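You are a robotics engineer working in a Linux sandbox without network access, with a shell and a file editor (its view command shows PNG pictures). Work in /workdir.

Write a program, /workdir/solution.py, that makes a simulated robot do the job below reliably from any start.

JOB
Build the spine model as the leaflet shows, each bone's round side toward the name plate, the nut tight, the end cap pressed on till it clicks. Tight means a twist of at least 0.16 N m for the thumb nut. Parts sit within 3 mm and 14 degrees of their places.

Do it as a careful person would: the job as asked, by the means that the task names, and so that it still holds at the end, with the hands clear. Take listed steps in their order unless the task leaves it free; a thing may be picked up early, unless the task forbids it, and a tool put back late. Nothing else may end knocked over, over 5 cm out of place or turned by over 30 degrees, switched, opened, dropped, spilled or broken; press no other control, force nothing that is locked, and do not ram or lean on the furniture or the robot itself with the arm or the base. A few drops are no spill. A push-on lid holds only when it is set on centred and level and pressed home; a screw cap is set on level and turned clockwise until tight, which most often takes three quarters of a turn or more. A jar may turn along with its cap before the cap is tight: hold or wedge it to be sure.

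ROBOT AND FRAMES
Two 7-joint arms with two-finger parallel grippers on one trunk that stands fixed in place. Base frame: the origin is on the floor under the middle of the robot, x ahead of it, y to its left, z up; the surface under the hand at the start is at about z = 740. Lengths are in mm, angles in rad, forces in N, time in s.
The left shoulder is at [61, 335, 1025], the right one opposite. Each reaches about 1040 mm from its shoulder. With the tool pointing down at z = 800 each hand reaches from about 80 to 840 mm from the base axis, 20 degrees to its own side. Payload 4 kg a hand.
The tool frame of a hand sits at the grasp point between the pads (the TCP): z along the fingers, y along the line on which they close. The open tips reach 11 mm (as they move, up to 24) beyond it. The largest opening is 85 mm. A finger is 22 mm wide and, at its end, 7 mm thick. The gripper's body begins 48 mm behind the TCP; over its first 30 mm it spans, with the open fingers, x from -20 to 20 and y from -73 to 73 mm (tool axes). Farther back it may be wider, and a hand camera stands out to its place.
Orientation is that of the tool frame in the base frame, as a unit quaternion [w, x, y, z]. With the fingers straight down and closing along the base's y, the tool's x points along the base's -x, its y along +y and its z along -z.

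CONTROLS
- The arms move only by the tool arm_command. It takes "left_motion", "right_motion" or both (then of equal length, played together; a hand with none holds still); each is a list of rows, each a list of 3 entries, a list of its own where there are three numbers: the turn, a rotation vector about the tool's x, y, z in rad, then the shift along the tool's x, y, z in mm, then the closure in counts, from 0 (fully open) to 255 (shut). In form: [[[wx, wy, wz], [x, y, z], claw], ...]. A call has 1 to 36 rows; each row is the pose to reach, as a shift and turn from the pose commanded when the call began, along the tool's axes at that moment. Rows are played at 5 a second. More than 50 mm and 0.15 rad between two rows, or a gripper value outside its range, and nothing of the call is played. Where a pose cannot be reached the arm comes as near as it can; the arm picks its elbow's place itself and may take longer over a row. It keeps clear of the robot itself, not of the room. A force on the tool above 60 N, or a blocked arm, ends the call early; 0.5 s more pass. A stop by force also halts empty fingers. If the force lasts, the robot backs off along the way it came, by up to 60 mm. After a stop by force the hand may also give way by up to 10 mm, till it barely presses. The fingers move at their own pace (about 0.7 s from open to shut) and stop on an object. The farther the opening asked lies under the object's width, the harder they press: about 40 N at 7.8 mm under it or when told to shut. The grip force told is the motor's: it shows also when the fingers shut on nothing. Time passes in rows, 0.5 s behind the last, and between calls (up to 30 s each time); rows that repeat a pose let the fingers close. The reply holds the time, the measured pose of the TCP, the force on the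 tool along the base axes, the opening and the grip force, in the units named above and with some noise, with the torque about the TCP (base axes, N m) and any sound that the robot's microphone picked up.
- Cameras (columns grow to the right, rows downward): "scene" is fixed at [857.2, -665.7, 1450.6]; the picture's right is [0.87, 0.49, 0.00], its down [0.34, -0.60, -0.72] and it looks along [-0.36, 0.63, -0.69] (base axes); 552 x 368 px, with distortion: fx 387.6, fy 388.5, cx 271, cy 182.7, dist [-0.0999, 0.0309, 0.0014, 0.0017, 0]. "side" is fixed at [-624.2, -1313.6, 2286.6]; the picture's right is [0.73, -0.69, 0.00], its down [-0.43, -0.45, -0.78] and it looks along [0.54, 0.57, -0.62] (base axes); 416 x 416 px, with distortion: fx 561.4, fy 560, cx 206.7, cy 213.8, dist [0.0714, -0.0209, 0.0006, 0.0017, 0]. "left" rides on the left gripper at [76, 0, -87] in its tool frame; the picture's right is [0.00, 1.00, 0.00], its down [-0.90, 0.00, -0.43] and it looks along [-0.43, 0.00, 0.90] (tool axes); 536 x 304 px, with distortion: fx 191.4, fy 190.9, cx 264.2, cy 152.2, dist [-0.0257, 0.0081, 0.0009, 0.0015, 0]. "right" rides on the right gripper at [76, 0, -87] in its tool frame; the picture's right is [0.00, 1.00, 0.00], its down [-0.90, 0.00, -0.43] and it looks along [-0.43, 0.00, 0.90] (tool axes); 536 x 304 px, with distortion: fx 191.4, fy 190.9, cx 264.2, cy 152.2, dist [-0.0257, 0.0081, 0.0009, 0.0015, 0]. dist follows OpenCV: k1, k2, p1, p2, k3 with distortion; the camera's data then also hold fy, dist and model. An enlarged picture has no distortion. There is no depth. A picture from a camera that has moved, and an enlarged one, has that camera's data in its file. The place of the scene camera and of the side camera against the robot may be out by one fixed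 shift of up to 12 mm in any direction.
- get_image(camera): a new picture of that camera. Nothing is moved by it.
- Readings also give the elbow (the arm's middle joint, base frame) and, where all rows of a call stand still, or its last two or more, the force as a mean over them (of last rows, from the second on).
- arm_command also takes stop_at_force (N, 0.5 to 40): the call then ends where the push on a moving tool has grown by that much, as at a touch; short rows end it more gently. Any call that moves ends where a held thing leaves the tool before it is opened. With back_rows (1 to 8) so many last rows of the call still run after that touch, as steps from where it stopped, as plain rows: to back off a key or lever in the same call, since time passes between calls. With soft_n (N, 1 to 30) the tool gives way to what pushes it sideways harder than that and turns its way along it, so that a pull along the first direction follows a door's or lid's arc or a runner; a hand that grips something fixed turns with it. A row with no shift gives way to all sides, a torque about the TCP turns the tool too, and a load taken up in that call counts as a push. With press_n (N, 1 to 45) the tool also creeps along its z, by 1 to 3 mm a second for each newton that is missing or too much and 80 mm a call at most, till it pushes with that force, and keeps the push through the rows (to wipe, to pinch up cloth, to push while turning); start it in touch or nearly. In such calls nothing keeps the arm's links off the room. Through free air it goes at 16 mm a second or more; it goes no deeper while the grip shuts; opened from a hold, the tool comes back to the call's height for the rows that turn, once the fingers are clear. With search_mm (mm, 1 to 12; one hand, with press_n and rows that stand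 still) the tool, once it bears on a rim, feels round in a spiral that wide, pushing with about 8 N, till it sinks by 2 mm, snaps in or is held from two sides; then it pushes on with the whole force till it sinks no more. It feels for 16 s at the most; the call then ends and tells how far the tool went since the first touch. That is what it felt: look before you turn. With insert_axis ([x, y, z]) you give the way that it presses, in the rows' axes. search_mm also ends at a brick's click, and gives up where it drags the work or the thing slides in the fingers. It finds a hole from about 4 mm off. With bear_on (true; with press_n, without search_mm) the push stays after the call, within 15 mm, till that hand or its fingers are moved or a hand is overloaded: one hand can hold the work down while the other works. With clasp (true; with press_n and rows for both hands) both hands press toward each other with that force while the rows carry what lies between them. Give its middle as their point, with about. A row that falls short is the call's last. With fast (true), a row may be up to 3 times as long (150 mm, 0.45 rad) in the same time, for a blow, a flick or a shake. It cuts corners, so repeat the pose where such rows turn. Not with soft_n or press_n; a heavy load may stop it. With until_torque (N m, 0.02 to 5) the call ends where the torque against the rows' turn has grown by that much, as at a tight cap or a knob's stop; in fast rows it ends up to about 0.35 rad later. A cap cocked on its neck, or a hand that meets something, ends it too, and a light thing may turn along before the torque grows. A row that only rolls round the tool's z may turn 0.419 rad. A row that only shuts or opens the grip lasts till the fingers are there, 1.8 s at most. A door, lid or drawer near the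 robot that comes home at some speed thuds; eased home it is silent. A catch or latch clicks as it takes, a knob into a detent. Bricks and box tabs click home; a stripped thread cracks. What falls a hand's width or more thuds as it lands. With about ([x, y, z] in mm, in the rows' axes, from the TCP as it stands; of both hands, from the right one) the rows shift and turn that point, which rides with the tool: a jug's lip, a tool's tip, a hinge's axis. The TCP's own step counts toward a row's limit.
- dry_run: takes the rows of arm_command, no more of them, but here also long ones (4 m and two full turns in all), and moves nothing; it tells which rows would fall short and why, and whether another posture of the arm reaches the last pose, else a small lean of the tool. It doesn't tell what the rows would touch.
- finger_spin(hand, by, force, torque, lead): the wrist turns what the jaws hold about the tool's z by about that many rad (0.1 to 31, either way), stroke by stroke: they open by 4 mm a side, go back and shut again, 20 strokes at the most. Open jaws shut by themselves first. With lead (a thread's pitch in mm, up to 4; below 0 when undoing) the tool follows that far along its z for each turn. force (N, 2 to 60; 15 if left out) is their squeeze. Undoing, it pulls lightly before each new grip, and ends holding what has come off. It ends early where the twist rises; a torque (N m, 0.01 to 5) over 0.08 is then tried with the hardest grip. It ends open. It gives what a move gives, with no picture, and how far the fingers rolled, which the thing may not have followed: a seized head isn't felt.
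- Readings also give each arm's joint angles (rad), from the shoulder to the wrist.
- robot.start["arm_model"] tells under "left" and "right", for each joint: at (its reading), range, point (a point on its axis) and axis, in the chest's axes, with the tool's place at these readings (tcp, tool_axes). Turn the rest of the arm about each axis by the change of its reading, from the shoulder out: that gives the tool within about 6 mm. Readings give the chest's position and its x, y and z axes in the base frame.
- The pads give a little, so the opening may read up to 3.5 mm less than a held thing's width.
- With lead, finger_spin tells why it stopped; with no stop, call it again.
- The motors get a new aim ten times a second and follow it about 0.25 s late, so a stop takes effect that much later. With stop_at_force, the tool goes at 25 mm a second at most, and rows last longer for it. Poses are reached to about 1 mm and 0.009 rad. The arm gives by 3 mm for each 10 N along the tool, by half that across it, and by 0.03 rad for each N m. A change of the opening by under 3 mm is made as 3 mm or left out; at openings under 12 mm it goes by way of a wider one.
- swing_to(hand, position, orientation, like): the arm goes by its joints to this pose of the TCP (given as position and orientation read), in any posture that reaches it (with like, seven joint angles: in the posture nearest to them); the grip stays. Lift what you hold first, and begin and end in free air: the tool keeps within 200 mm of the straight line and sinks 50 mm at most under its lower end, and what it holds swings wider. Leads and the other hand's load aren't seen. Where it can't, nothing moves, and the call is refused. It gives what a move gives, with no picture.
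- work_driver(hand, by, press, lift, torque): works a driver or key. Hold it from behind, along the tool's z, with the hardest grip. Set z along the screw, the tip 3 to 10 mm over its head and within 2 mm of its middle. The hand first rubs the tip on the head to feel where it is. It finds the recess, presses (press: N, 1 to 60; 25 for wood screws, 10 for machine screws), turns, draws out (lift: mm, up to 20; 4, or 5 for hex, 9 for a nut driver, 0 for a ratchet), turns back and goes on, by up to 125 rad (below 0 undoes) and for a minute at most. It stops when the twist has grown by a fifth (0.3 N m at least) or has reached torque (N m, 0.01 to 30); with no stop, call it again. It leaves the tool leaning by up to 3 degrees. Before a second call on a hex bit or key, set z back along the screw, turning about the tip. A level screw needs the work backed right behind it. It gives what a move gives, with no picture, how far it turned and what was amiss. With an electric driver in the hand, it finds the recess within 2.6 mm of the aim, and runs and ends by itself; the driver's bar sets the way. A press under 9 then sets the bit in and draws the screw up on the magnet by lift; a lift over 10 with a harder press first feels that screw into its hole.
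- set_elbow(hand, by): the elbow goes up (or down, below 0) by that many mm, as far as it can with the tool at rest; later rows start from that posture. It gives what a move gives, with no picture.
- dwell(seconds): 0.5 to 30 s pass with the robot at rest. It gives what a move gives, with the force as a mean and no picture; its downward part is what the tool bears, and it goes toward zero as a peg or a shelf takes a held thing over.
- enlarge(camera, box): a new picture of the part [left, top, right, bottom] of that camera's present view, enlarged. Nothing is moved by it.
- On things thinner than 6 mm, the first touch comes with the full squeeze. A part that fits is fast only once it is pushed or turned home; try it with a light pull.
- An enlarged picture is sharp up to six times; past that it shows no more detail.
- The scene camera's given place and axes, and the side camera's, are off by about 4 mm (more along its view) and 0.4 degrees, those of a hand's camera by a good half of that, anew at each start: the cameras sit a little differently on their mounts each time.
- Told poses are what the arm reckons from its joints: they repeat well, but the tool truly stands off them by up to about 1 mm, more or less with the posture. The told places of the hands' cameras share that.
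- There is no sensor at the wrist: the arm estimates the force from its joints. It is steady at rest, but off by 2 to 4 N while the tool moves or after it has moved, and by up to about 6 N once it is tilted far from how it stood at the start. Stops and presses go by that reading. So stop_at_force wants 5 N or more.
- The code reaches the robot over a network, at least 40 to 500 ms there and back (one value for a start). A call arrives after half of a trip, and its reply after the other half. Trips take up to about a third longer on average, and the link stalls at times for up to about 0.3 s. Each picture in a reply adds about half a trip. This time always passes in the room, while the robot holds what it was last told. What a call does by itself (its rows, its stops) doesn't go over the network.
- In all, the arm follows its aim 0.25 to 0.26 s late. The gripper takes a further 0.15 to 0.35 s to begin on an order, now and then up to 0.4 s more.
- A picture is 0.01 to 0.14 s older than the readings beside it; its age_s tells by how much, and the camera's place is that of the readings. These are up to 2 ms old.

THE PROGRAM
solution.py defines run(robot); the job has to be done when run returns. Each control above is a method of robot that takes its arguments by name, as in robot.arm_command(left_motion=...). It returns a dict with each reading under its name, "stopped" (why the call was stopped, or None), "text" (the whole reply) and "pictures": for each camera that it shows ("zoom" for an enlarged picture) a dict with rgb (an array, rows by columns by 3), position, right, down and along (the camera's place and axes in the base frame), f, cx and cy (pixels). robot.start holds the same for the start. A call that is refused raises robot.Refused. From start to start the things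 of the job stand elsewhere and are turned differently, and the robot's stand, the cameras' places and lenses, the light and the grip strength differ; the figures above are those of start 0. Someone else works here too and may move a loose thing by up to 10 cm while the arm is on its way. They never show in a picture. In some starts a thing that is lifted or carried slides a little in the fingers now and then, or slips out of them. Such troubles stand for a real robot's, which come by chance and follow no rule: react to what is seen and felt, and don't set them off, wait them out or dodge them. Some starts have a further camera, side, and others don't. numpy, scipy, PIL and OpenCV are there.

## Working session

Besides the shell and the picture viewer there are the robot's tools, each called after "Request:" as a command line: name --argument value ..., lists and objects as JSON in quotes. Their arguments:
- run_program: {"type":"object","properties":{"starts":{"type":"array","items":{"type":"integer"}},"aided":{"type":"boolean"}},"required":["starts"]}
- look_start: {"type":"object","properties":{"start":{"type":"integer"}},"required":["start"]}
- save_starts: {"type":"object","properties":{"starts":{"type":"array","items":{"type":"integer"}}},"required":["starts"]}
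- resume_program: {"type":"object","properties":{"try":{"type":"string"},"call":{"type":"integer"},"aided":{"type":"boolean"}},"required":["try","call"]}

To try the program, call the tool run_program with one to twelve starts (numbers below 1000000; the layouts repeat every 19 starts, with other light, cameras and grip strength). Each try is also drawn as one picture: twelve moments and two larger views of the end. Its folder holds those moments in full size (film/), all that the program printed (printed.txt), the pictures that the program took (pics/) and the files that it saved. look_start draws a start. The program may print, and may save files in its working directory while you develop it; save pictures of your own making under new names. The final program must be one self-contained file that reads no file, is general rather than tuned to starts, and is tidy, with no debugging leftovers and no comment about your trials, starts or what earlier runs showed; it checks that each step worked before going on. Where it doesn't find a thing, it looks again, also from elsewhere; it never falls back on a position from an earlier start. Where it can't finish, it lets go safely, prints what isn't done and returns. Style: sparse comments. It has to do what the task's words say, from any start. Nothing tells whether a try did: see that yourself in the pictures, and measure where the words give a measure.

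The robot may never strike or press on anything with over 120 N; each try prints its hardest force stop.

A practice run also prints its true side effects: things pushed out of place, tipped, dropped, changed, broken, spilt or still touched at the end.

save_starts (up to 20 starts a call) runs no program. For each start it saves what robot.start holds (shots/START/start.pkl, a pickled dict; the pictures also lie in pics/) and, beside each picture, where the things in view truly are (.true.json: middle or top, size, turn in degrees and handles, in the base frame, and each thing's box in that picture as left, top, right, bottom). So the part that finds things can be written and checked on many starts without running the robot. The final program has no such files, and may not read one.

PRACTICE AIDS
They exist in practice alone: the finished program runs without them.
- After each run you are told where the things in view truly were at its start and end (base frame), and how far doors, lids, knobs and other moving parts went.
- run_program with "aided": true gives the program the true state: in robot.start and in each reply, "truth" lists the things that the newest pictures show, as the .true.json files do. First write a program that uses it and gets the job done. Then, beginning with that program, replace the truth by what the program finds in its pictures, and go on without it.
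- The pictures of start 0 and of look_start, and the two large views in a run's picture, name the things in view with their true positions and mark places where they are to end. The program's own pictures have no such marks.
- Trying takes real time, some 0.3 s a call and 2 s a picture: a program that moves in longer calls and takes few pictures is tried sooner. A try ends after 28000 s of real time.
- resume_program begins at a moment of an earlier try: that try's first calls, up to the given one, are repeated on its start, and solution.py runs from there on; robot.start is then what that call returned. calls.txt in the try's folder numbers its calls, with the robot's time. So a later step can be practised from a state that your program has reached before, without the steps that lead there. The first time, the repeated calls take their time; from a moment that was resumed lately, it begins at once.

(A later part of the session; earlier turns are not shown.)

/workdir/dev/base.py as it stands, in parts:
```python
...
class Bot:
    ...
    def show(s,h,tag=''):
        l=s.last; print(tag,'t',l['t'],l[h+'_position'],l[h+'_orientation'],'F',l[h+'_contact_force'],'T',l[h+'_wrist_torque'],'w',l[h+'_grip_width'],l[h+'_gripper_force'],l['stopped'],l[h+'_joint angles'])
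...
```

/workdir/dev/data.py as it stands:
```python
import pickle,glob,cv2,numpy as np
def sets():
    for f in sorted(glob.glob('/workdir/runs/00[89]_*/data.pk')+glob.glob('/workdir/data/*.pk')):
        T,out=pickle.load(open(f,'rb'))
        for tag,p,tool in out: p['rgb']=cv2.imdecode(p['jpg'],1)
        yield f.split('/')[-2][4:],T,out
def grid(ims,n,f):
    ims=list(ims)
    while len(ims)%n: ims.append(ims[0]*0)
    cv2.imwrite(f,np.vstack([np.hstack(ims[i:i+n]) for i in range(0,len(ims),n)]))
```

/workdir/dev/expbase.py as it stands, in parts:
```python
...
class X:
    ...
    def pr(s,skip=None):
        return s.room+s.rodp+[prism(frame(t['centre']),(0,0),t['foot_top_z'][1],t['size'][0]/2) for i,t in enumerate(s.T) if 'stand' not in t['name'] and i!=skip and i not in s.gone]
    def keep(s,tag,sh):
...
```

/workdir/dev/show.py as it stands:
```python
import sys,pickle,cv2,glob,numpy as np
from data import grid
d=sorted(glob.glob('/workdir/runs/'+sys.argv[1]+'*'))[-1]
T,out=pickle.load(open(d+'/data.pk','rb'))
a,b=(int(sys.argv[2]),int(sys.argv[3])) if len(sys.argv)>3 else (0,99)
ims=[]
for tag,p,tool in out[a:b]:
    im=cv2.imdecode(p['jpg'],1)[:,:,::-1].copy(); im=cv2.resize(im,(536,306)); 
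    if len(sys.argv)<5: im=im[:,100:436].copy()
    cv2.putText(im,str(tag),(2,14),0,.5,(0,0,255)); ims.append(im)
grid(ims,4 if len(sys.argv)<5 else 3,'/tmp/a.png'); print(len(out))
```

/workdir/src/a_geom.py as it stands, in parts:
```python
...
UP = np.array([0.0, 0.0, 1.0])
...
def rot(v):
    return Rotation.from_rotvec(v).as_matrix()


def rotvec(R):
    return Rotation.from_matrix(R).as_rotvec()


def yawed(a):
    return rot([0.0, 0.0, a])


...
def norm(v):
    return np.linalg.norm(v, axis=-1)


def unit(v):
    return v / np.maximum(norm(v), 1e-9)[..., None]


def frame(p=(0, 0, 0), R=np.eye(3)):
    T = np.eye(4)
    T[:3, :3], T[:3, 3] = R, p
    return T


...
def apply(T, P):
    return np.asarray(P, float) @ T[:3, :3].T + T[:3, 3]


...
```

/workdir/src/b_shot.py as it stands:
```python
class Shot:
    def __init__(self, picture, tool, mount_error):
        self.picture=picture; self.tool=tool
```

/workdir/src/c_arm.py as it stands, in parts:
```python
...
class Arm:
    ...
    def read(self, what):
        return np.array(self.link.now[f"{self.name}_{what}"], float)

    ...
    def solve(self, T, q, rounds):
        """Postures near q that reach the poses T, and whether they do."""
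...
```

Request:
resume_program --try "017_start15" --call 68 --aided true

```text
start 15: the program ran to its end; ended at 324 s after 12 calls; force stops 0; side effects: none; picture: runs/018_start15/film.png
truly, at the start (base frame, mm): sacrum middle [677.0, -237.0, 780.0], turned -82.0 degrees; spinal disc middle [482.0, -203.0, 753.0], turned 42.0 degrees; red-tipped vertebra middle [704.0, 114.0, 764.0], turned -144.0 degrees; spinal disc middle [495.0, -300.0, 753.0], turned -97.0 degrees; yellow-tipped vertebra middle [701.0, -393.0, 764.0], turned -2.0 degrees; spinal disc middle [366.0, -364.0, 744.0], turned 165.0 degrees; green-tipped vertebra middle [388.0, 78.0, 755.0], turned -56.0 degrees; spinal disc middle [583.0, -196.0, 753.0], turned -164.0 degrees; blue-tipped vertebra middle [438.0, -85.0, 761.0], turned 89.0 degrees; spinal disc middle [565.0, -300.0, 753.0], turned -81.0 degrees; purple-tipped vertebra middle [689.0, 252.0, 764.0], turned 59.0 degrees; spinal disc middle [565.0, -382.0, 753.0], turned -90.0 degrees; steel collar middle [744.0, -226.0, 753.0], turned 45.0 degrees; thumb nut middle [693.0, -133.0, 755.0], turned -140.0 degrees; end cap middle [751.0, -97.0, 757.0], turned 60.0 degrees; spine stand middle [560.0, -83.0, 892.0], turned -90.0 degrees
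truly, at the end (base frame, mm): sacrum middle [677.0, -237.0, 780.0], turned -82.0 degrees; spinal disc middle [482.0, -203.0, 753.0], turned 42.0 degrees; red-tipped vertebra middle [704.0, 115.0, 764.0], turned -144.0 degrees; spinal disc middle [495.0, -300.0, 753.0], turned -97.0 degrees; yellow-tipped vertebra middle [701.0, -393.0, 764.0], turned -2.0 degrees; spinal disc middle [366.0, -364.0, 744.0], turned 165.0 degrees; green-tipped vertebra middle [388.0, 78.0, 755.0], turned -56.0 degrees; spinal disc middle [583.0, -196.0, 753.0], turned -164.0 degrees; blue-tipped vertebra middle [437.0, -85.0, 760.0], turned 89.0 degrees; spinal disc middle [565.0, -300.0, 753.0], turned -81.0 degrees; purple-tipped vertebra middle [689.0, 252.0, 764.0], turned 59.0 degrees; spinal disc middle [565.0, -382.0, 753.0], turned -90.0 degrees; steel collar middle [552.0, -83.0, 1005.0], turned 45.0 degrees; thumb nut middle [552.0, -83.0, 1018.0], turned -135.0 degrees; end cap middle [552.0, -83.0, 1035.0], turned 61.0 degrees; spine stand middle [560.0, -83.0, 892.0], turned -90.0 degrees
<_io.BufferedReader name='/workdir/shots/15/start.pkl'>
[546.3, -85.2, 1057.5] [0.148, -0.148, 0.978, 0.022] [-0.2, -0.51, 0.68] 35.3 [] ['stopped', 'text', 't', 'chest position', 'chest axes', 'truth', 'pictures']
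[552.0, -83.0, 1081.0] [0.0, -0.151, 0.988, 0.003] None 35.3 [] ['stopped', 'text', 't', 'chest position', 'chest axes', 'truth', 'pictures']
[552.1, -83.2, 1080.9] [0.0, -0.15, 0.989, 0.003] [-0.15, -0.44, 0.09] 0.0 [] ['stopped', 'text', 't', 'chest position', 'chest axes', 'truth', 'pictures']
[552.0, -83.3, 1068.6] [0.0, -0.15, 0.989, 0.003] None 0.0 ["stopped in row 4 (right hand): the force on the tool changed by as much as was asked; the commanded pose now lies on the row's line, as far along as the tool got"] ['stopped', 'text', 't', 'chest position', 'chest axes', 'truth', 'pictures']
[551.9, -83.0, 1068.1] [0.006, -0.15, 0.989, 0.003] [0.54, -0.32, 13.27] 0.0 [] ['stopped', 'text', 't', 'chest position', 'chest axes', 'truth', 'pictures']
[551.6, -83.2, 1068.1] [0.007, -0.15, 0.989, 0.003] [0.24, -0.61, 23.76] 0.0 [] ['stopped', 'text', 't', 'chest position', 'chest axes', 'truth', 'pictures']
[551.8, -83.5, 1066.9] [0.01, -0.149, 0.989, 0.002] [-2.0, -3.45, 33.4] 0.0 ['heard: snap'] ['stopped', 'text', 't', 'chest position', 'chest axes', 'heard', 'truth', 'pictures']
[551.6, -83.5, 1066.8] [0.014, -0.149, 0.989, 0.003] [-2.55, -4.49, 44.1] 0.0 [] ['stopped', 'text', 't', 'chest position', 'chest axes', 'truth', 'pictures']
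[551.3, -82.8, 1077.5] [-0.001, -0.15, 0.989, 0.001] [0.42, -0.83, -0.77] 0.0 [] ['stopped', 'text', 't', 'chest position', 'chest axes', 'truth', 'pictures']
[551.4, -82.8, 1077.3] [-0.001, -0.15, 0.989, 0.001] [0.46, -1.0, -1.18] 85.1 [] ['stopped', 'text', 't', 'chest position', 'chest axes', 'truth', 'pictures']
```

```bash
cd /workdir && cat > dev/t1.py <<'E'
from data import *
ims=[]
for name,T,out in sets():
    s=[p['rgb'][:,:,::-1] for tag,p,tool in out if tag[0]=='survey']
    if name in('start1','start13','start27'): ims+= [s[0],s[3],s[4]]
    if name=='start6': ims+=[p['rgb'][:,:,::-1] for tag,p,tool in out if tag[0] in('fingers','plate')][:3]
grid(ims,3,'/tmp/a.png')
E
dev/py dev/t1.py
```

```text
(no output)
```

View /tmp/a.png

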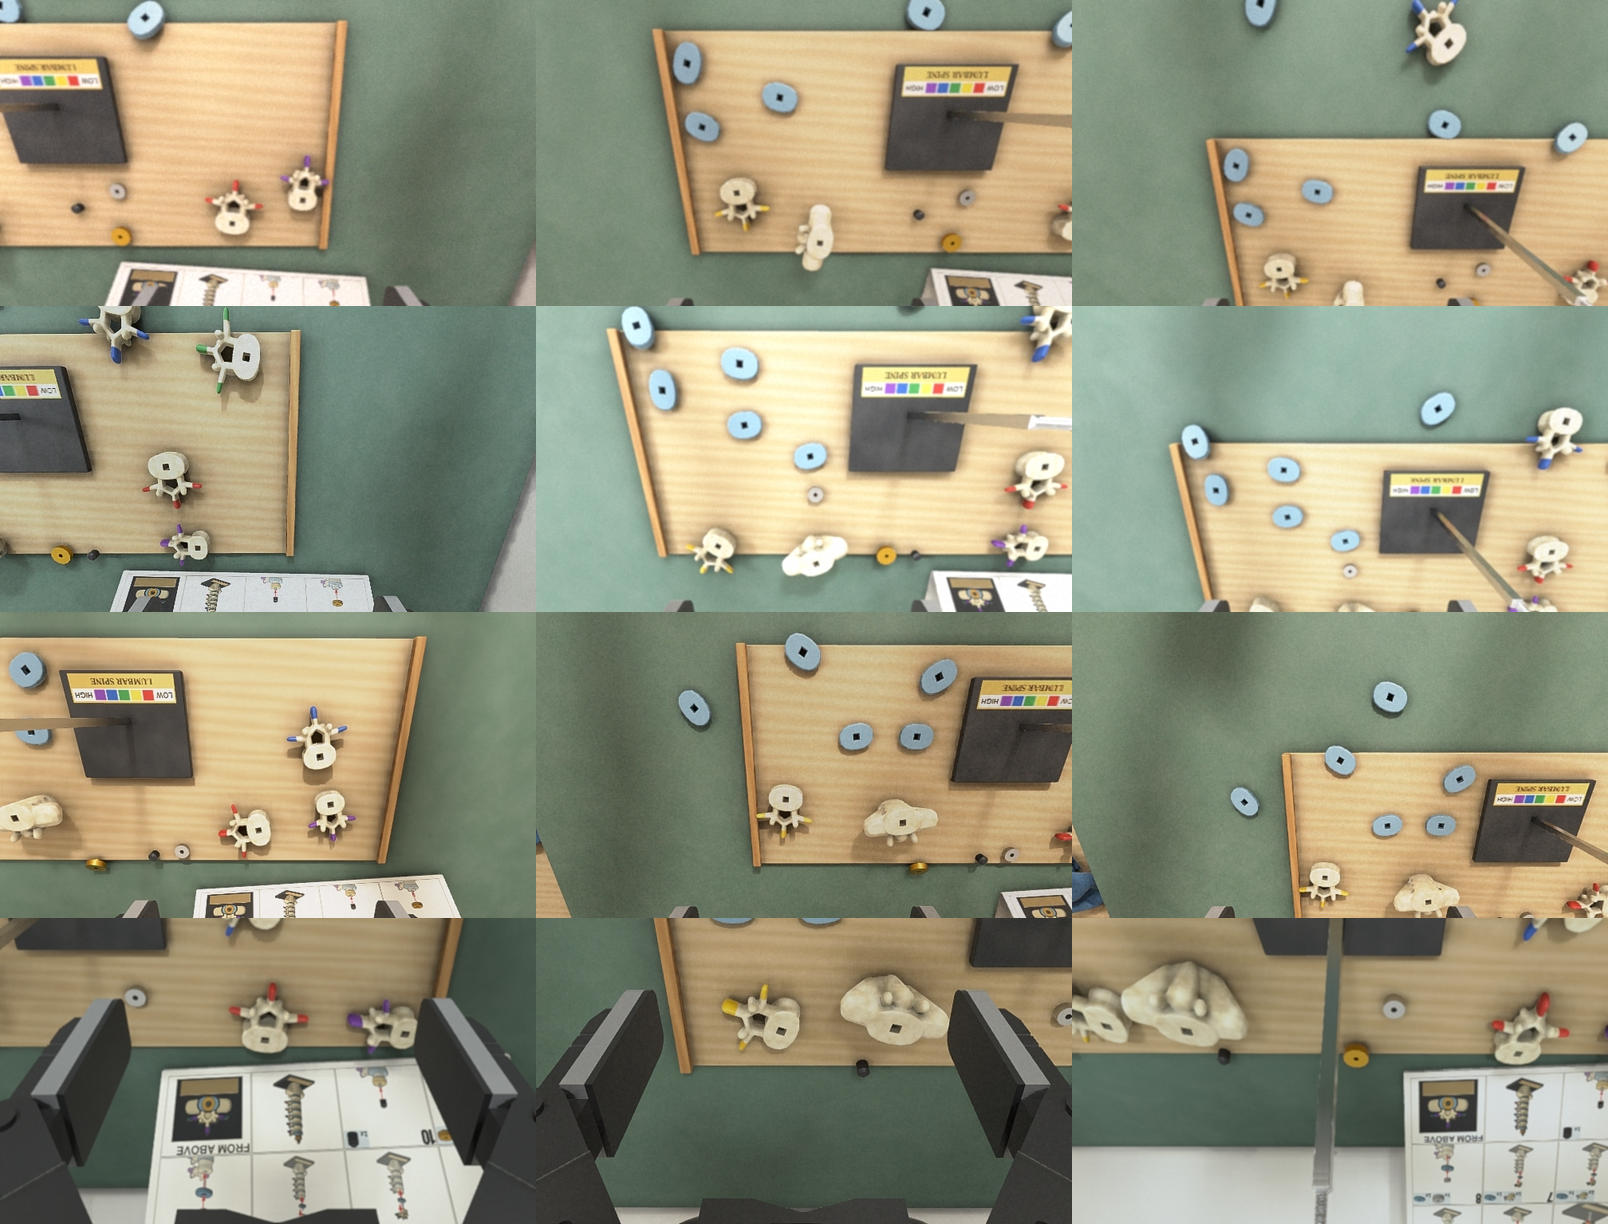

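```bash
cd /workdir && dev/py dev/show.py 013 1 13
```

```text
14
```

View /tmp/a.png

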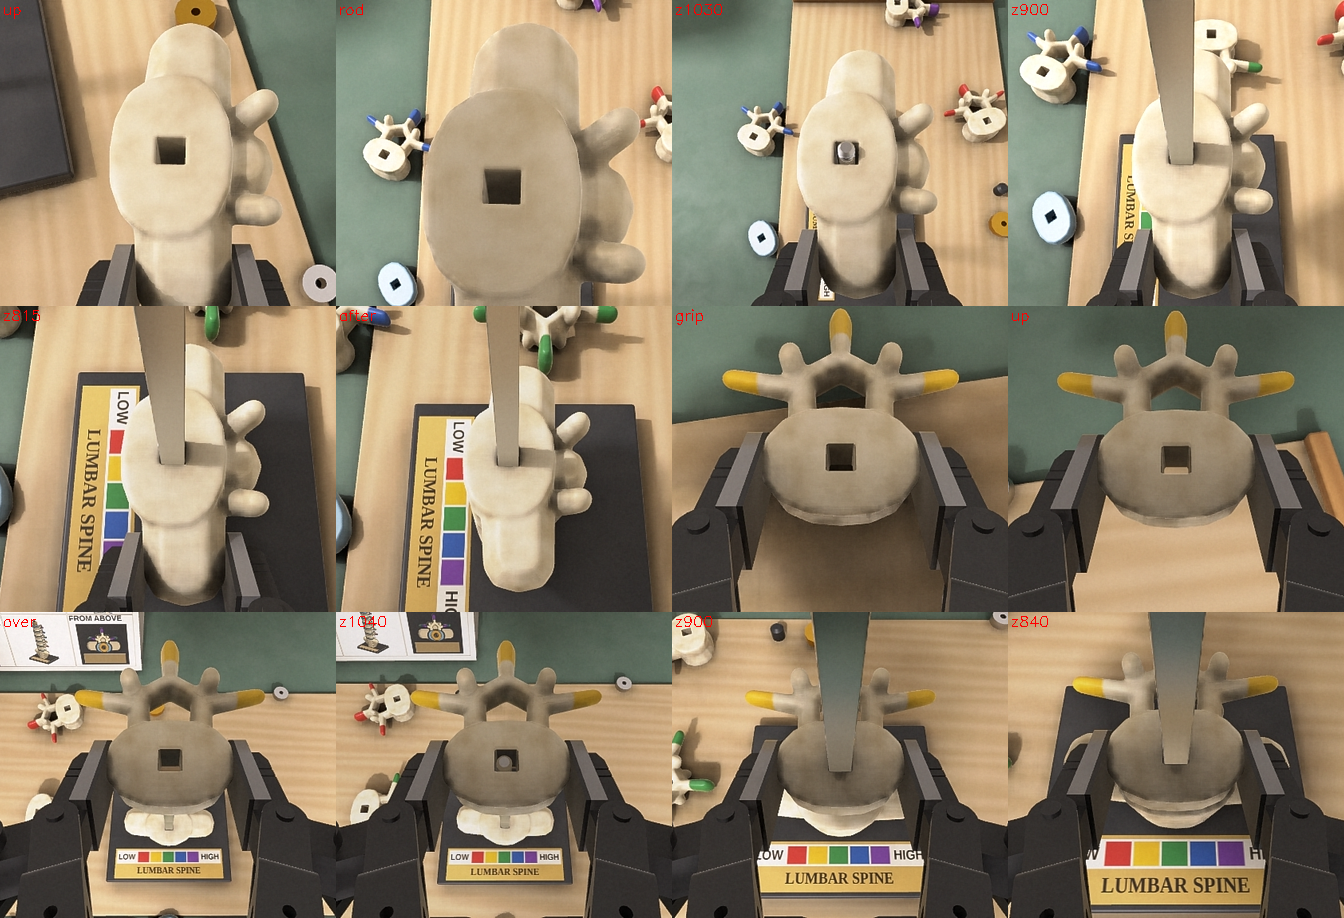

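```bash
cd /workdir && git init -q 2>/dev/null; mv src/b_shot.py /tmp/ && cat > src/b_see.py <<'E'
# ---------------------------------------------------------------- seeing

OPPONENTS = np.array([[1 / 3, 1.5, 0], [1 / 3, -1.5, 1.5], [1 / 3, 0, -1.5]], np.float32)
RANDOM = np.random.default_rng(0)


def blurred(image, sigma):
    return cv2.GaussianBlur(image, (0, 0), sigma)


class Shot:
    """A picture with its camera, prepared for things at about that distance."""

    def __init__(self, picture, tool, mount_error, distance):
        self.eye = np.array(picture["position"]) + tool[:3, :3] @ mount_error
        self.axes = np.array([picture[k] for k in ("right", "down", "along")])
        self.f, self.centre = picture["f"], np.array([picture["cx"], picture["cy"]])
        self.scale = self.f / distance
        self.colours = np.log(blurred(picture["rgb"].astype(np.float32), 0.8) + 20) @ OPPONENTS
        down, right = np.gradient(blurred(self.colours, max(0.4, 0.3 * self.scale)) * self.scale, axis=(0, 1))
        tensor = np.stack([right ** 2 - down ** 2, 2 * right * down, right ** 2 + down ** 2], 2).sum(-1)
        tensor = blurred(tensor, 0.8 * self.scale)
        self.grain = tensor[..., :2] / (tensor[..., 2:] + 0.04 ** 2)

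    def sample(self, image, rays, smooth=False):
        """The image along rays from the eye, and whether they lie within it."""
        c = rays @ self.axes.T.astype(np.float32)
        uv = (self.centre + self.f * c[..., :2] / np.maximum(c[..., 2:], 1)).astype(np.float32)
        last = np.array(image.shape[1::-1]) - 1
        inside = ((uv >= 1) & (uv < last)).all(-1)
        if smooth:
            return cv2.remap(image, uv, None, cv2.INTER_LINEAR, borderMode=cv2.BORDER_REPLICATE), inside
        uv = (uv * inside[..., None] + 0.5).astype(int)
        return image[uv[..., 1], uv[..., 0]], inside

    def edges(self, shape, poses):
        """For each pose: rays to the shape's edges, the directions across them, and how well they show."""
        R = poses[:, :3, :3].astype(np.float32)
        rays = shape.points - (self.eye - poses[:, :3, 3]).astype(np.float32)[:, None] @ R
        across = np.cross(unit(rays), shape.tangents)
        shows = norm(across) * (np.minimum(*((rays * face).sum(-1) for face in shape.faces)) <= 0)
        across = unit(across)
        rays += across * (np.sign((across * shape.bulges).sum(-1)) * norm(shape.bulges))[..., None]
        return rays @ R.transpose(0, 2, 1), across @ R.transpose(0, 2, 1), shows

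    def outline_match(self, shape, poses):
        rays, across, shows = self.edges(shape, poses)
        grain, inside = self.sample(self.grain, rays)
        x, y = np.moveaxis(unit(across @ self.axes[:2].T), -1, 0)
        return ((grain[..., 0] * (x * x - y * y) + grain[..., 1] * 2 * x * y) * shows * inside).sum(1) / shows.sum(1)

    def colour_match(self, shape, poses):
        rays = shape.spots @ poses[:, :3, :3].transpose(0, 2, 1) + (poses[:, :3, 3] - self.eye)[:, None]
        colours, inside = self.sample(self.colours, rays)
        off = colours - shape.colours
        weights = 1 / shape.tolerances ** 2
        light = (off * weights).sum(1) / (weights.sum(0) + len(weights) * np.array([1.5, 6, 6]))
        return (np.exp(-0.5 * ((off - light[:, None]) ** 2 * weights).sum(-1)) * inside).mean(1)

    def offsets(self, shape, pose, reach):
        """How far across each expected edge the picture's edge lies."""
        rays, across, shows = (v[0] for v in self.edges(shape, pose[None]))
        steps = np.linspace(-reach, reach, 25)
        colours, inside = self.sample(self.colours, rays[:, None] + steps[:, None] * across[:, None], True)
        slope = norm(np.gradient(colours, steps, axis=1))
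        peaks = (slope[:, 1:-1] >= slope[:, :-2]) & (slope[:, 1:-1] > slope[:, 2:])
        best = np.argmax(peaks * np.sqrt(slope[:, 1:-1]) * np.exp(-(steps[1:-1] / reach) ** 2), 1)
        row = np.arange(len(best))
        a, b, c = (slope[row, best + k] for k in range(3))
        offset = steps[best + 1] + np.clip(0.5 * (a - c) / np.minimum(a - 2 * b + c, -1e-6), -1, 1) * reach / 12
        return rays + self.eye, across, offset, shows * inside.all(1) * peaks[row, best] * np.minimum(b / 0.12, 1)

    def blobs(self, size, z, count):
        """Places on the level z where something of about that size stands out."""
        contrast = blurred(self.colours, 0.8 * size * self.scale) - blurred(self.colours, 0.3 * size * self.scale)
        contrast = contrast[..., 0] if size < 10 or size > 50 else norm(contrast)
        window = np.ones((int(size * self.scale) | 1,) * 2)
        v, u = np.nonzero((contrast == cv2.dilate(contrast, window)) & (contrast > 0.06))
        order = np.argsort(-contrast[v, u])[:count]
        rays = np.c_[(np.c_[u, v][order] - self.centre) / self.f, np.ones(len(order))] @ self.axes
        return self.eye + rays * (z - self.eye[2]) / rays[:, 2:]


def match(shots, shape, poses):
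    """How well the shape in each of these poses explains the pictures, up to 1."""
    total = 0
    for shot in shots:
        colour = shot.colour_match(shape, poses) if len(shape.spots) else 1
        total = total + shot.outline_match(shape, poses) * (0.3 + 0.7 * colour)
    return total / len(shots)


def scattered(poses, spread):
    noise = RANDOM.normal(size=(len(poses), 6)) * spread
    poses = poses.copy()
    poses[:, :3, :3] = rot(noise[:, 3:]) @ poses[:, :3, :3]
    poses[:, :3, 3] += noise[:, :3]
    return poses


def settle(shots, shape, pose, prior, spread):
    """Draws the pose onto the edges in the pictures; spread tells how loosely the prior holds it."""
    stiffness = (0.5 / np.maximum(spread, 1e-5)) ** 2
    finest = max(0.7, 2.0 / shots[0].scale)
    for reach in finest * np.array([2.5, 1.8, 1.3, 1, 1]):
        points, across, offset, weight = (np.concatenate(v) for v in zip(*(s.offsets(shape, pose, reach) for s in shots)))
        J = np.hstack([across, np.cross(points - pose[:3, 3], across)])
        home = np.r_[prior[:3, 3] - pose[:3, 3], rotvec(prior[:3, :3] @ pose[:3, :3].T)]
        step = np.zeros(6)
        for _ in range(5):
            w = weight / (1 + ((offset - J @ step) / (0.3 * reach)) ** 2)
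            step = np.linalg.solve(J.T @ (J * w[:, None]) + np.diag(stiffness), J.T @ (w * offset) + stiffness * home)
        pose = frame(pose[:3, 3] + step[:3], rot(step[3:]) @ pose[:3, :3])
    return pose, w.sum()


def fit(shots, shape, seeds, spread, tries=1500):
    """The pose near one of the seeds that fits the pictures best, and how well it does."""
    seeds, spread = np.reshape(seeds, (-1, 4, 4)), np.array(spread, float)
    poses, origin = seeds, np.arange(len(seeds))
    for share, keep in ((1, 40), (0.5, 25), (0.3, 12), (0.15, 3)):
        picks = RANDOM.integers(len(poses), size=int(tries * max(share, 0.3)))
        poses, origin = np.vstack([poses, scattered(poses[picks], share * spread)]), np.r_[origin, origin[picks]]
        best = np.argsort(-match(shots, shape, poses))[:keep]
        poses, origin = poses[best], origin[best]
    pose, _ = max((settle(shots, shape, p, seeds[i], spread) for p, i in zip(poses, origin)), key=lambda r: r[1])
    return pose, match(shots, shape, pose[None])[0]


E
cat > dev/shapes.py <<'E'
import numpy as np
exec(open('/workdir/src/a_geom.py').read()); exec(open('/workdir/src/b_see.py').read())
def oval(a,b,power=2.35,n=16,turn=0):
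    t=(np.arange(n)+turn)*2*np.pi/n
    d=np.c_[np.cos(t),np.sin(t)]
    return np.sign(d)*np.abs(d)**(2/power)*[a,b]
def box(a,b): return np.array([[a,b],[-a,b],[-a,-b],[a,-b]],float)
def rim(corners,z,face=1,hole=False,step=4.0,n=None):
    rows=[]
    for a,b in zip(corners,np.roll(corners,-1,0)):
        m=n or max(1,round(norm(b-a)/step)); t=np.r_[unit(b-a),0]
        for k in (np.arange(m)+.5)/m:
            if hole: k=.5+(k-.5)*.85
            rows.append([[*(a+k*(b-a)),z],t,[0,0,0],face*UP,face*UP if hole else np.cross(t,UP)])
    return np.array(rows,float)
def peg(a,b,r0,r1,n,end=True):
    a,b=np.array(a,float),np.array(b,float); t=unit(b-a); s=unit(np.cross(t,UP)) if abs(t[2])<.99 else np.array([1.,0,0])
    rows=[[a+k*(b-a),t,side*s*(r0+k*(r1-r0)),0*t,0*t] for k in np.linspace(0,1,n) for side in (1,-1)]
    if end:
        for w in (-.8,0,.8):
            o=t*np.cos(w)+s*np.sin(w); rows.append([b,s*np.cos(w)-t*np.sin(w),o*r1,0*t,0*t])
    return np.array(rows,float)
def mirrored(e): return np.vstack([e,e*[1,-1,1]])
class Shape:
    def __init__(s,edges,paint=()):
        e=np.vstack(edges).astype(np.float32); s.points,s.tangents,s.bulges=e[:,0],e[:,1],e[:,2]; s.faces=e[:,3],e[:,4]
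        p=np.array(paint,np.float32).reshape(-1,9); s.spots,s.colours,s.tolerances=p[:,:3],p[:,3:6],p[:,6:]
def vert(p):
    o=oval(p['a'],p['b'],p['pw'])
    L=p['L']
    return Shape([rim(o,p['zo'],n=2),rim(box(p['h'],p['h']),0,hole=True,n=4),
      mirrored(peg([p['tx0'],L-20,p['tz0']],[p['tx1'],L-p['tr1'],p['tz1']],p['tr0'],p['tr1'],6)),
      peg([p['sx']-14,0,p['sz0']],[p['sx'],0,p['sz1']],p['sr0'],p['sr1'],5),
      mirrored(peg([p['kx']-3,p['ky']-p['kdy'],p['kz']-p['kdz']],[p['kx'],p['ky'],p['kz']],p['kr'],p['kr'],2))])
V0=dict(a=16,b=23,pw=2.5,zo=-.5,h=4.35,L=42,tx0=27.5,tz0=-9,tx1=30,tz1=-9,tr0=3.5,tr1=2.8,sx=56,sz0=-13,sz1=-13,sr0=3.8,sr1=4,kx=35,ky=16,kz=0,kr=4,kdy=1,kdz=3)
def sac(p):
    o=oval(p['a'],p['b'],p['pw'])
    return Shape([rim(o,p['zo'],n=2),rim(box(p['h'],p['h']),0,hole=True,n=4),
      mirrored(peg([p['wx0'],29,p['wz0']],[p['wx1'],p['wy'],p['wz1']],p['wr0'],p['wr1'],4)),
      mirrored(peg([p['kx']-6,p['ky']-p['kdy'],p['kz']-p['kdz']],[p['kx'],p['ky'],p['kz']],p['kr'],p['kr'],3))])
S0=dict(a=18,b=26,pw=2.35,zo=-.5,h=4.35,wx0=4,wz0=-15,wx1=4.5,wy=38,wz1=-15,wr0=14,wr1=13,kx=27,ky=17,kz=-2,kr=4.5,kdy=1,kdz=4)
def disc(p): 
    o=oval(p['a'],p['b'],p['pw'])
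    return Shape([rim(o,p['zo'],n=2),rim(o,p['zb'],-1,n=1),rim(box(p['h'],p['h']),0,hole=True,n=4)])
D0=dict(a=16.8,b=23.2,pw=2.35,zo=-1,zb=-8,h=4.35)
def draw(shot,rgb,shape,pose,k=1,col=(0,0,255)):
    im=cv2.resize(rgb[:,:,::-1],None,fx=k,fy=k,interpolation=cv2.INTER_CUBIC)
    r,a,w=(v[0] for v in shot.edges(shape,pose[None])); t=unit(np.cross(a,r))
    def px(r): c=r@shot.axes.T; return (((shot.centre+shot.f*c[:,:2]/c[:,2:]+.5)*k-.5)*16).astype(int)
    for u,v,ww in zip(px(r-.4*t),px(r+.4*t),w):
        if ww>.1: cv2.line(im,tuple(map(int,u)),tuple(map(int,v)),col,1,cv2.LINE_AA,4)
    return im
E
cat > dev/calib.py <<'E'
from shapes import *
from data import *
from scipy.optimize import least_squares
import sys
inst={}
for name,T,out in sets():
    by={}
    for tag,p,tool in out:
        if isinstance(tag[0],int) and tag[0]<15: by.setdefault(tag,[]).append((Shot(p,tool,np.zeros(3),200),p['rgb']))
    for (i,h),s in by.items():
        t=T[i]; n=t['name']
        if t['tilt'] or (i==0 and name in('start18','start28')): continue
        R=yawed(np.radians(t['yaw']+90)); off,H=(9,60) if 'sac' in n else (24,25.5) if 'vert' in n else (0,t['size'][2])
        inst.setdefault(n.split('-')[0],[]).append(dict(name=name,h=h,shots=[x[0] for x in s],rgb=[x[1] for x in s],t=t,P=frame(np.array([*t['centre'][:2],t['foot_top_z'][0]+H])-off*R[:,0],R)))
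ims=[]
jobs={'spinal disc':(disc,D0),'sacrum':(sac,S0)}
for c,a,b,L in (('red',17,25,44),('yellow',16.5,24,42),('green',16,23,45),('blue',15.5,21.5,40),('purple',15,20,36)): jobs[c]=(vert,dict(V0,a=a,b=b,L=L))
for n,(mk,p) in jobs.items():
    I=inst[n]; keys=list(p); p0=np.array([p[k] for k in keys],float)
    for i in I: i['pose'],sc=fit(i['shots'],mk(p),i['P'],[3,3,3,.003,.003,.03])
    for reach in (2.5,2,1.5,1,.8,.7):
        sh=mk(p); obs=[]
        for i in I:
            i['pose'],_=settle(i['shots'],sh,i['pose'],i['P'],np.array([3,3,3,.003,.003,.03]))
            for s in i['shots']:
                X,a,o,w=s.offsets(sh,i['pose'],reach); obs.append((s,i,a,(X*a).sum(1)+o,np.sqrt(w)))
        def res(x):
            sh=mk(dict(zip(keys,x))); r=[]
            for j in range(0,len(obs),2):
                rr=[];JJ=[]
                for s,i,a,c,w in obs[j:j+2]:
                    X=s.edges(sh,i['pose'][None])[0][0].astype(float)+s.eye; rr.append(((X*a).sum(1)-c)*w); JJ.append(a*w[:,None])
                rr=np.concatenate(rr);JJ=np.vstack(JJ); r.append(rr-JJ@np.linalg.lstsq(JJ,rr,rcond=None)[0])
            return np.r_[np.concatenate(r),(x-p0)*.05]
        x=np.array([p[k] for k in keys],float)
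        def jac(x): r0=res(x); return np.stack([(res(x+.03*e)-r0)/.03 for e in np.eye(len(x))],1)
        r=least_squares(res,x,jac,loss='cauchy',f_scale=.25*reach,max_nfev=6); p=dict(zip(keys,r.x))
    print(n,len(I),{k:round(float(v),1) if k!='pw' else round(float(v),2) for k,v in p.items()},'med',np.median(np.abs(r.fun)).round(2))
    print('  H',[round(i['pose'][2,3]-i['t']['foot_top_z'][0],1) for i in I],'sc',[round(match(i['shots'],mk(p),i['pose'][None])[0],2) for i in I])
    for i in I[:1 if mk is vert else 2]: ims.append(draw(i['shots'][0],i['rgb'][0],mk(p),i['pose'],1.6)[:,190:670])
grid(ims,3,'/tmp/a.png')
E
time dev/py dev/calib.py 2>&1 | sed 's/np.float[0-9]*//g'
```

```text
spinal disc 7 {'a': 17.2, 'b': 23.8, 'pw': 2.28, 'zo': -3.5, 'zb': -4.1, 'h': 4.2} med 0.06
  H [(10.0), (4.5), (10.1), (7.9), (7.8), (11.6), (7.4)] sc [(0.93), (0.94), (0.93), (0.94), (0.94), (0.94), (0.94)]
sacrum 7 {'a': 18.4, 'b': 25.6, 'pw': 2.35, 'zo': -0.9, 'h': 4.2, 'wx0': 4.4, 'wz0': -14.1, 'wx1': 4.8, 'wy': 37.0, 'wz1': -14.4, 'wr0': 15.2, 'wr1': 14.6, 'kx': 28.2, 'ky': 17.0, 'kz': -2.5, 'kr': 4.5, 'kdy': 1.8, 'kdz': 5.7} med 0.08
  H [(60.5), (59.4), (60.9), (57.1), (60.8), (58.0), (57.1)] sc [(0.73), (0.74), (0.69), (0.79), (0.66), (0.74), (0.73)]
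red 4 {'a': 17.8, 'b': 25.8, 'pw': 2.32, 'zo': -1.5, 'h': 4.2, 'L': 43.0, 'tx0': 28.0, 'tz0': -7.4, 'tx1': 30.7, 'tz1': -6.1, 'tr0': 4.0, 'tr1': 2.5, 'sx': 59.4, 'sz0': -12.1, 'sz1': -12.6, 'sr0': 4.3, 'sr1': 4.0, 'kx': 35.9, 'ky': 17.6, 'kz': 0.6, 'kr': 4.3, 'kdy': 0.9, 'kdz': 5.8} med 0.08
  H [(26.8), (22.7), (22.8), (23.1)] sc [(0.76), (0.8), (0.78), (0.81)]
yellow 3 {'a': 17.3, 'b': 24.7, 'pw': 2.25, 'zo': -1.2, 'h': 4.1, 'L': 41.4, 'tx0': 27.5, 'tz0': -7.6, 'tx1': 30.1, 'tz1': -5.9, 'tr0': 4.4, 'tr1': 2.9, 'sx': 58.0, 'sz0': -13.9, 'sz1': -12.7, 'sr0': 4.5, 'sr1': 4.7, 'kx': 35.8, 'ky': 17.2, 'kz': 0.4, 'kr': 4.3, 'kdy': 0.8, 'kdz': 5.4} med 0.07
  H [(25.5), (25.1), (23.8)] sc [(0.77), (0.8), (0.81)]
green 5 {'a': 16.8, 'b': 23.9, 'pw': 2.27, 'zo': -1.9, 'h': 4.1, 'L': 44.1, 'tx0': 27.0, 'tz0': -7.9, 'tx1': 29.7, 'tz1': -6.9, 'tr0': 4.1, 'tr1': 2.5, 'sx': 57.7, 'sz0': -13.1, 'sz1': -13.3, 'sr0': 4.3, 'sr1': 4.6, 'kx': 34.7, 'ky': 16.5, 'kz': -0.3, 'kr': 4.6, 'kdy': 1.1, 'kdz': 7.0} med 0.07
  H [(23.9), (23.6), (20.7), (21.1), (23.7)] sc [(0.78), (0.78), (0.83), (0.79), (0.79)]
blue 5 {'a': 16.2, 'b': 22.2, 'pw': 2.31, 'zo': -1.5, 'h': 4.0, 'L': 39.6, 'tx0': 26.2, 'tz0': -7.1, 'tx1': 29.1, 'tz1': -6.2, 'tr0': 4.1, 'tr1': 2.6, 'sx': 56.9, 'sz0': -13.6, 'sz1': -13.5, 'sr0': 4.3, 'sr1': 4.9, 'kx': 34.4, 'ky': 15.6, 'kz': 0.5, 'kr': 4.3, 'kdy': 0.9, 'kdz': 7.2} med 0.07
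  H [(26.0), (27.5), (23.6), (21.1), (23.1)] sc [(0.8), (0.78), (0.8), (0.76), (0.77)]
purple 6 {'a': 15.7, 'b': 20.6, 'pw': 2.25, 'zo': -1.4, 'h': 4.1, 'L': 35.0, 'tx0': 25.1, 'tz0': -8.0, 'tx1': 28.6, 'tz1': -6.4, 'tr0': 4.4, 'tr1': 2.6, 'sx': 56.7, 'sz0': -12.9, 'sz1': -12.8, 'sr0': 4.3, 'sr1': 4.5, 'kx': 34.1, 'ky': 15.1, 'kz': 0.1, 'kr': 4.2, 'kdy': 0.8, 'kdz': 6.1} med 0.07
  H [(23.1), (26.1), (21.9), (25.7), (22.3), (24.0)] sc [(0.78), (0.73), (0.71), (0.75), (0.77), (0.74)]
real	0m25.524s
user	0m35.010s
sys	0m1.121s
```

View /tmp/a.png

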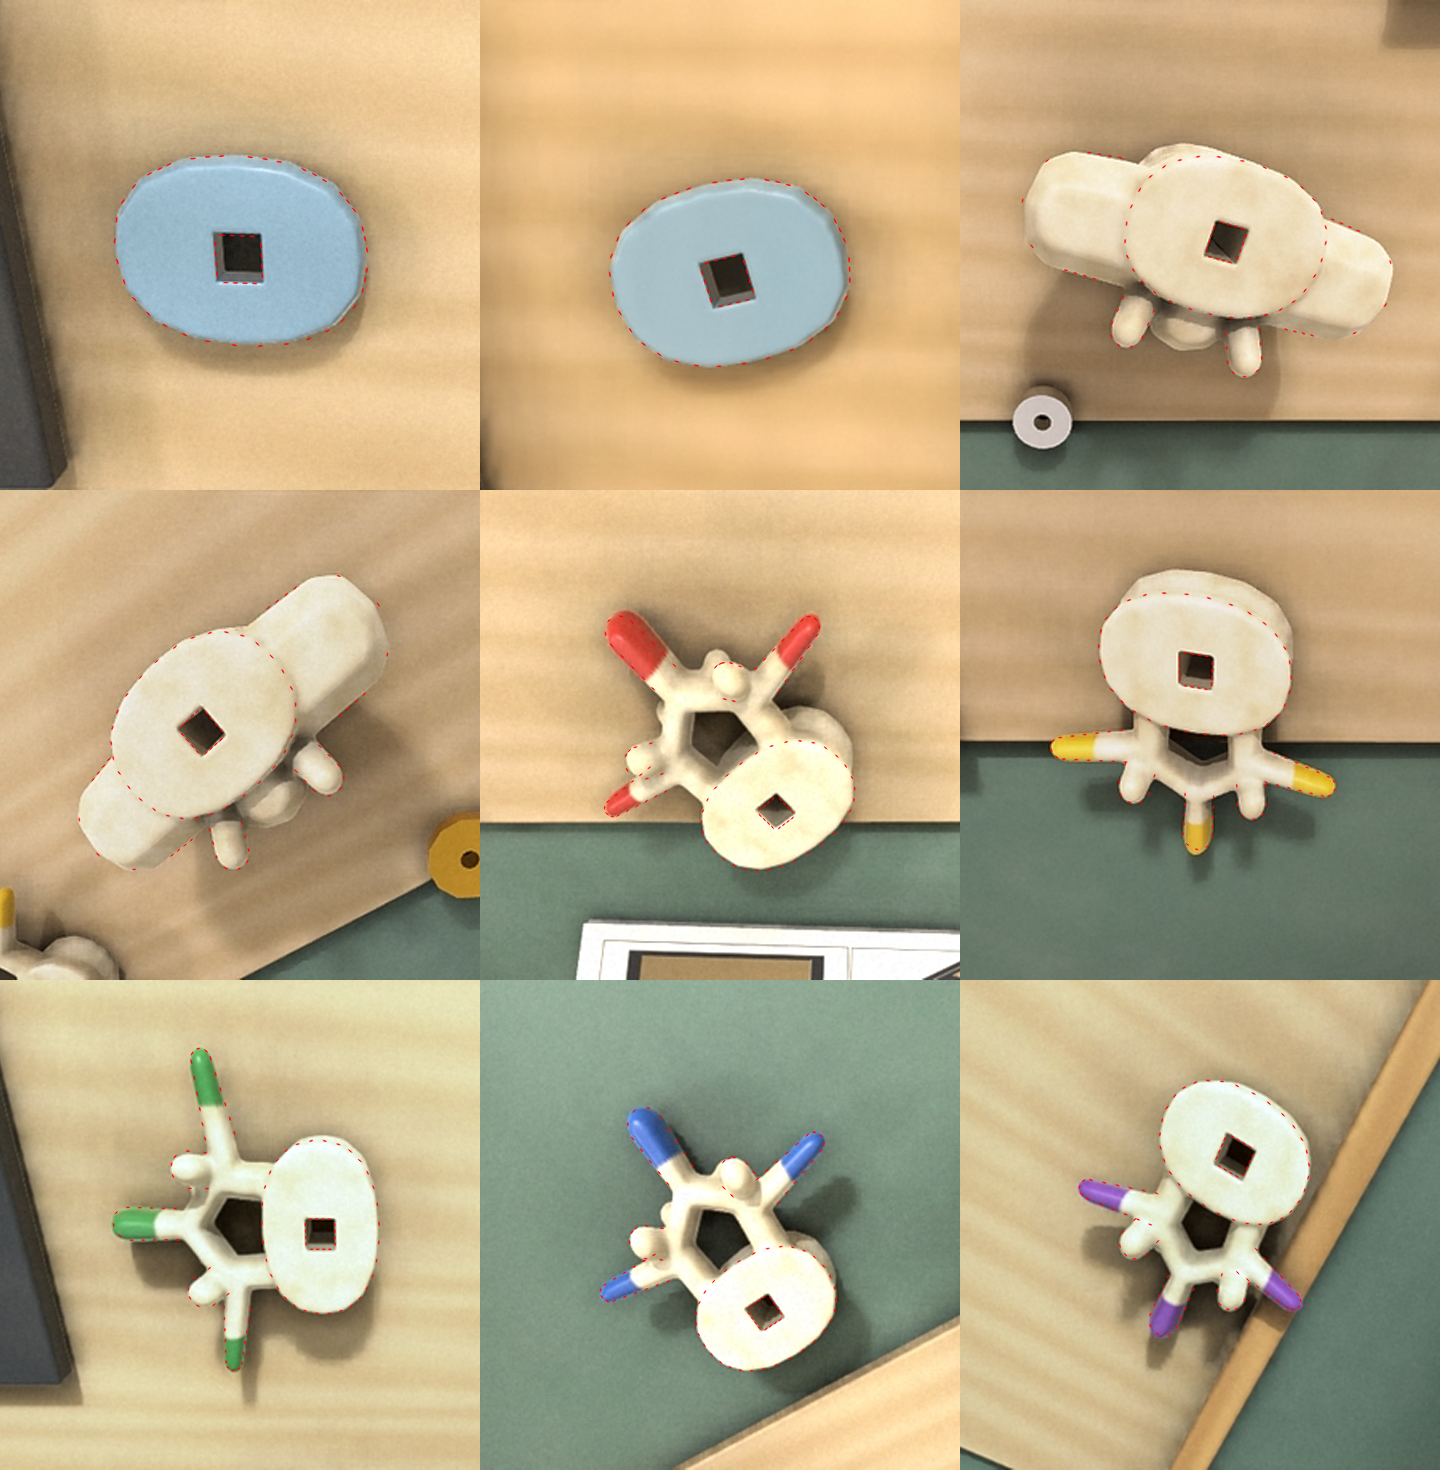

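```bash
cd /workdir && python3 - <<'E'
s=open('src/b_see.py').read()
s=s.replace("""        self.colours = np.log(blurred(picture["rgb"].astype(np.float32), 0.8) + 20) @ OPPONENTS
""","""        light = blurred(picture["rgb"].astype(np.float32), 0.8) + 20
        self.light, self.colours = light @ OPPONENTS, np.log(light) @ OPPONENTS
""")
s=s.replace("""        colours, inside = self.sample(self.colours, rays[:, None] + steps[:, None] * across[:, None], True)
        slope = norm(np.gradient(colours, steps, axis=1))
""","""        light, inside = self.sample(self.light, rays[:, None] + steps[:, None] * across[:, None], True)
        slope = norm(np.gradient(light, steps, axis=1)) / light[:, :, :1].mean(1)
""")
open('src/b_see.py','w').write(s)
s=open('dev/shapes.py').read()
s=s.replace("peg([p['sx']-14,0,p['sz0']],[p['sx'],0,p['sz1']],p['sr0'],p['sr1'],5),","blade([p['sx']-14,0,p['sz0']],[p['sx'],0,p['sz0']],p['sr0'],5,1),blade([p['sx']-14,0,p['sz1']],[p['sx'],0,p['sz1']],p['sr0'],5,-1),")
s=s.replace("def mirrored","def blade(a,b,r,n,up):\n    e=peg(a,b,r,r,n); e[:,3]=e[:,4]=-up*e[:,2]; return e\ndef mirrored")
s=s.replace("sz0=-13,sz1=-13,sr0=3.8,sr1=4,","sz0=-10,sz1=-16,sr0=3.8,")
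s=s.replace("rim(o,p['zo'],n=2),rim(o,p['zb'],-1,n=1),","rim(o,p['zo'],n=2),").replace("zo=-1,zb=-8","zo=-4")
open('dev/shapes.py','w').write(s)
s=open('dev/calib.py').read()
s=s.replace("    for i in I[:1","""    pts=[[9,0,0],[-9,0,0],[0,12,0],[0,0,0]]
    if mk is vert: pts+=[[p['tx1']-.5,p['L']-7,-6],[p['sx']-3,0,-10],[p['a']+8,0,-12]]
    if mk is sac: pts+=[[4,38,-8]]
    C=np.array([s.sample(s.colours,apply(i['pose'],pts)-s.eye)[0] for i in I for s in i['shots']])
    print('  face',C[:,:3].mean((0,1)).round(2),C[:,:3].std((0,1)).round(2)); D=C[:,3:]-C[:,:3].mean(1,keepdims=True)
    print('  rel',D.mean(0).round(2).tolist(),D.std(0).round(2).tolist())
    for i in I[:1""").replace("C=np.array([s.sample(s.colours,apply(i['pose'],pts)-s.eye)[0] for i in I for s in i['shots']])","C=np.array([s.sample(s.colours,apply(i['pose'],pts)-s.eye)[0] for i in I for s in i['shots']],float)").replace("    print('  H'","    0 and print('  H'")
open('dev/calib.py','w').write(s)
E
dev/py dev/calib.py 2>&1 | sed 's/np.float[0-9]*//g' | tr -d "'"
```

```text
spinal disc 7 {a: 17.2, b: 23.7, pw: 2.28, zo: -3.4, h: 4.3} med 0.08
  face [ 5.3  -0.24 -0.12] [0.09 0.04 0.04]
  rel [[-1.45, 0.13, 0.19]] [[0.12, 0.16, 0.14]]
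sacrum 7 {a: 18.2, b: 25.5, pw: 2.34, zo: -0.7, h: 4.3, wx0: 3.7, wz0: -18.4, wx1: 3.8, wy: 38.0, wz1: -14.4, wr0: 13.8, wr1: 13.4, kx: 28.2, ky: 17.0, kz: -2.2, kr: 4.4, kdy: 1.8, kdz: 5.7} med 0.07
  face [5.41 0.07 0.22] [0.1  0.03 0.08]
  rel [[-1.28, 0.11, 0.1], [0.01, -0.0, -0.0]] [[0.07, 0.04, 0.1], [0.02, 0.01, 0.02]]
red 4 {a: 17.6, b: 25.7, pw: 2.29, zo: -1.4, h: 4.3, L: 43.2, tx0: 28.0, tz0: -7.3, tx1: 30.8, tz1: -6.2, tr0: 3.9, tr1: 2.6, sx: 59.4, sz0: -10.0, sz1: -17.5, sr0: 3.7, kx: 35.9, ky: 17.7, kz: 0.6, kr: 4.3, kdy: 1.1, kdz: 5.6} med 0.07
  face [5.45 0.03 0.21] [0.09 0.03 0.06]
  rel [[-1.4, 0.18, 0.13], [-0.52, 1.12, -0.06], [-0.57, 1.12, -0.05], [-1.34, 0.19, 0.19]] [[0.32, 0.13, 0.13], [0.13, 0.17, 0.08], [0.06, 0.08, 0.05], [0.14, 0.06, 0.07]]
yellow 3 {a: 17.1, b: 24.6, pw: 2.28, zo: -1.2, h: 4.3, L: 41.4, tx0: 27.5, tz0: -7.6, tx1: 30.3, tz1: -6.6, tr0: 4.2, tr1: 3.0, sx: 59.3, sz0: -11.3, sz1: -17.7, sr0: 4.1, kx: 35.8, ky: 17.2, kz: 0.1, kr: 4.2, kdy: 1.0, kdz: 4.3} med 0.06
  face [5.43 0.07 0.18] [0.12 0.05 0.08]
  rel [[-1.51, 0.13, 0.14], [-0.29, 0.12, 1.12], [-0.37, 0.18, 1.17], [-1.44, 0.12, 0.15]] [[0.28, 0.07, 0.16], [0.07, 0.05, 0.11], [0.05, 0.05, 0.09], [0.2, 0.06, 0.11]]
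green 5 {a: 16.6, b: 23.7, pw: 2.31, zo: -1.5, h: 4.3, L: 44.1, tx0: 27.1, tz0: -7.7, tx1: 29.8, tz1: -6.4, tr0: 3.9, tr1: 2.6, sx: 58.4, sz0: -11.3, sz1: -16.4, sr0: 4.0, kx: 35.1, ky: 16.6, kz: 0.3, kr: 4.2, kdy: 1.2, kdz: 7.5} med 0.06
  face [5.49 0.04 0.2 ] [0.06 0.06 0.08]
  rel [[-1.41, 0.15, 0.17], [-0.61, -0.8, 0.55], [-0.48, -0.65, 0.41], [-1.58, 0.03, 0.15]] [[0.1, 0.05, 0.12], [0.09, 0.04, 0.1], [0.08, 0.07, 0.05], [0.13, 0.14, 0.11]]
blue 5 {a: 16.1, b: 22.1, pw: 2.3, zo: -1.2, h: 4.3, L: 39.6, tx0: 26.2, tz0: -6.8, tx1: 29.1, tz1: -6.0, tr0: 3.9, tr1: 2.6, sx: 57.8, sz0: -10.7, sz1: -16.5, sr0: 3.9, kx: 34.3, ky: 15.7, kz: 0.6, kr: 4.2, kdy: 0.9, kdz: 7.2} med 0.05
  face [5.5  0.04 0.18] [0.07 0.03 0.05]
  rel [[-1.44, 0.16, 0.18], [-0.47, -0.45, -0.81], [-0.46, -0.41, -0.8], [-1.49, 0.1, 0.16]] [[0.08, 0.07, 0.12], [0.14, 0.11, 0.14], [0.06, 0.03, 0.04], [0.12, 0.11, 0.07]]
purple 6 {a: 15.5, b: 20.5, pw: 2.25, zo: -1.2, h: 4.3, L: 35.0, tx0: 25.1, tz0: -8.6, tx1: 28.7, tz1: -6.3, tr0: 4.1, tr1: 2.8, sx: 57.2, sz0: -10.7, sz1: -17.3, sr0: 3.9, kx: 34.1, ky: 15.0, kz: 0.4, kr: 4.0, kdy: 0.9, kdz: 6.3} med 0.06
  face [5.46 0.05 0.24] [0.11 0.06 0.06]
  rel [[-1.56, 0.16, 0.05], [-0.45, 0.52, -1.09], [-0.44, 0.5, -1.05], [-1.5, 0.16, 0.11]] [[0.46, 0.14, 0.07], [0.08, 0.06, 0.05], [0.09, 0.07, 0.06], [0.1, 0.06, 0.06]]
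```

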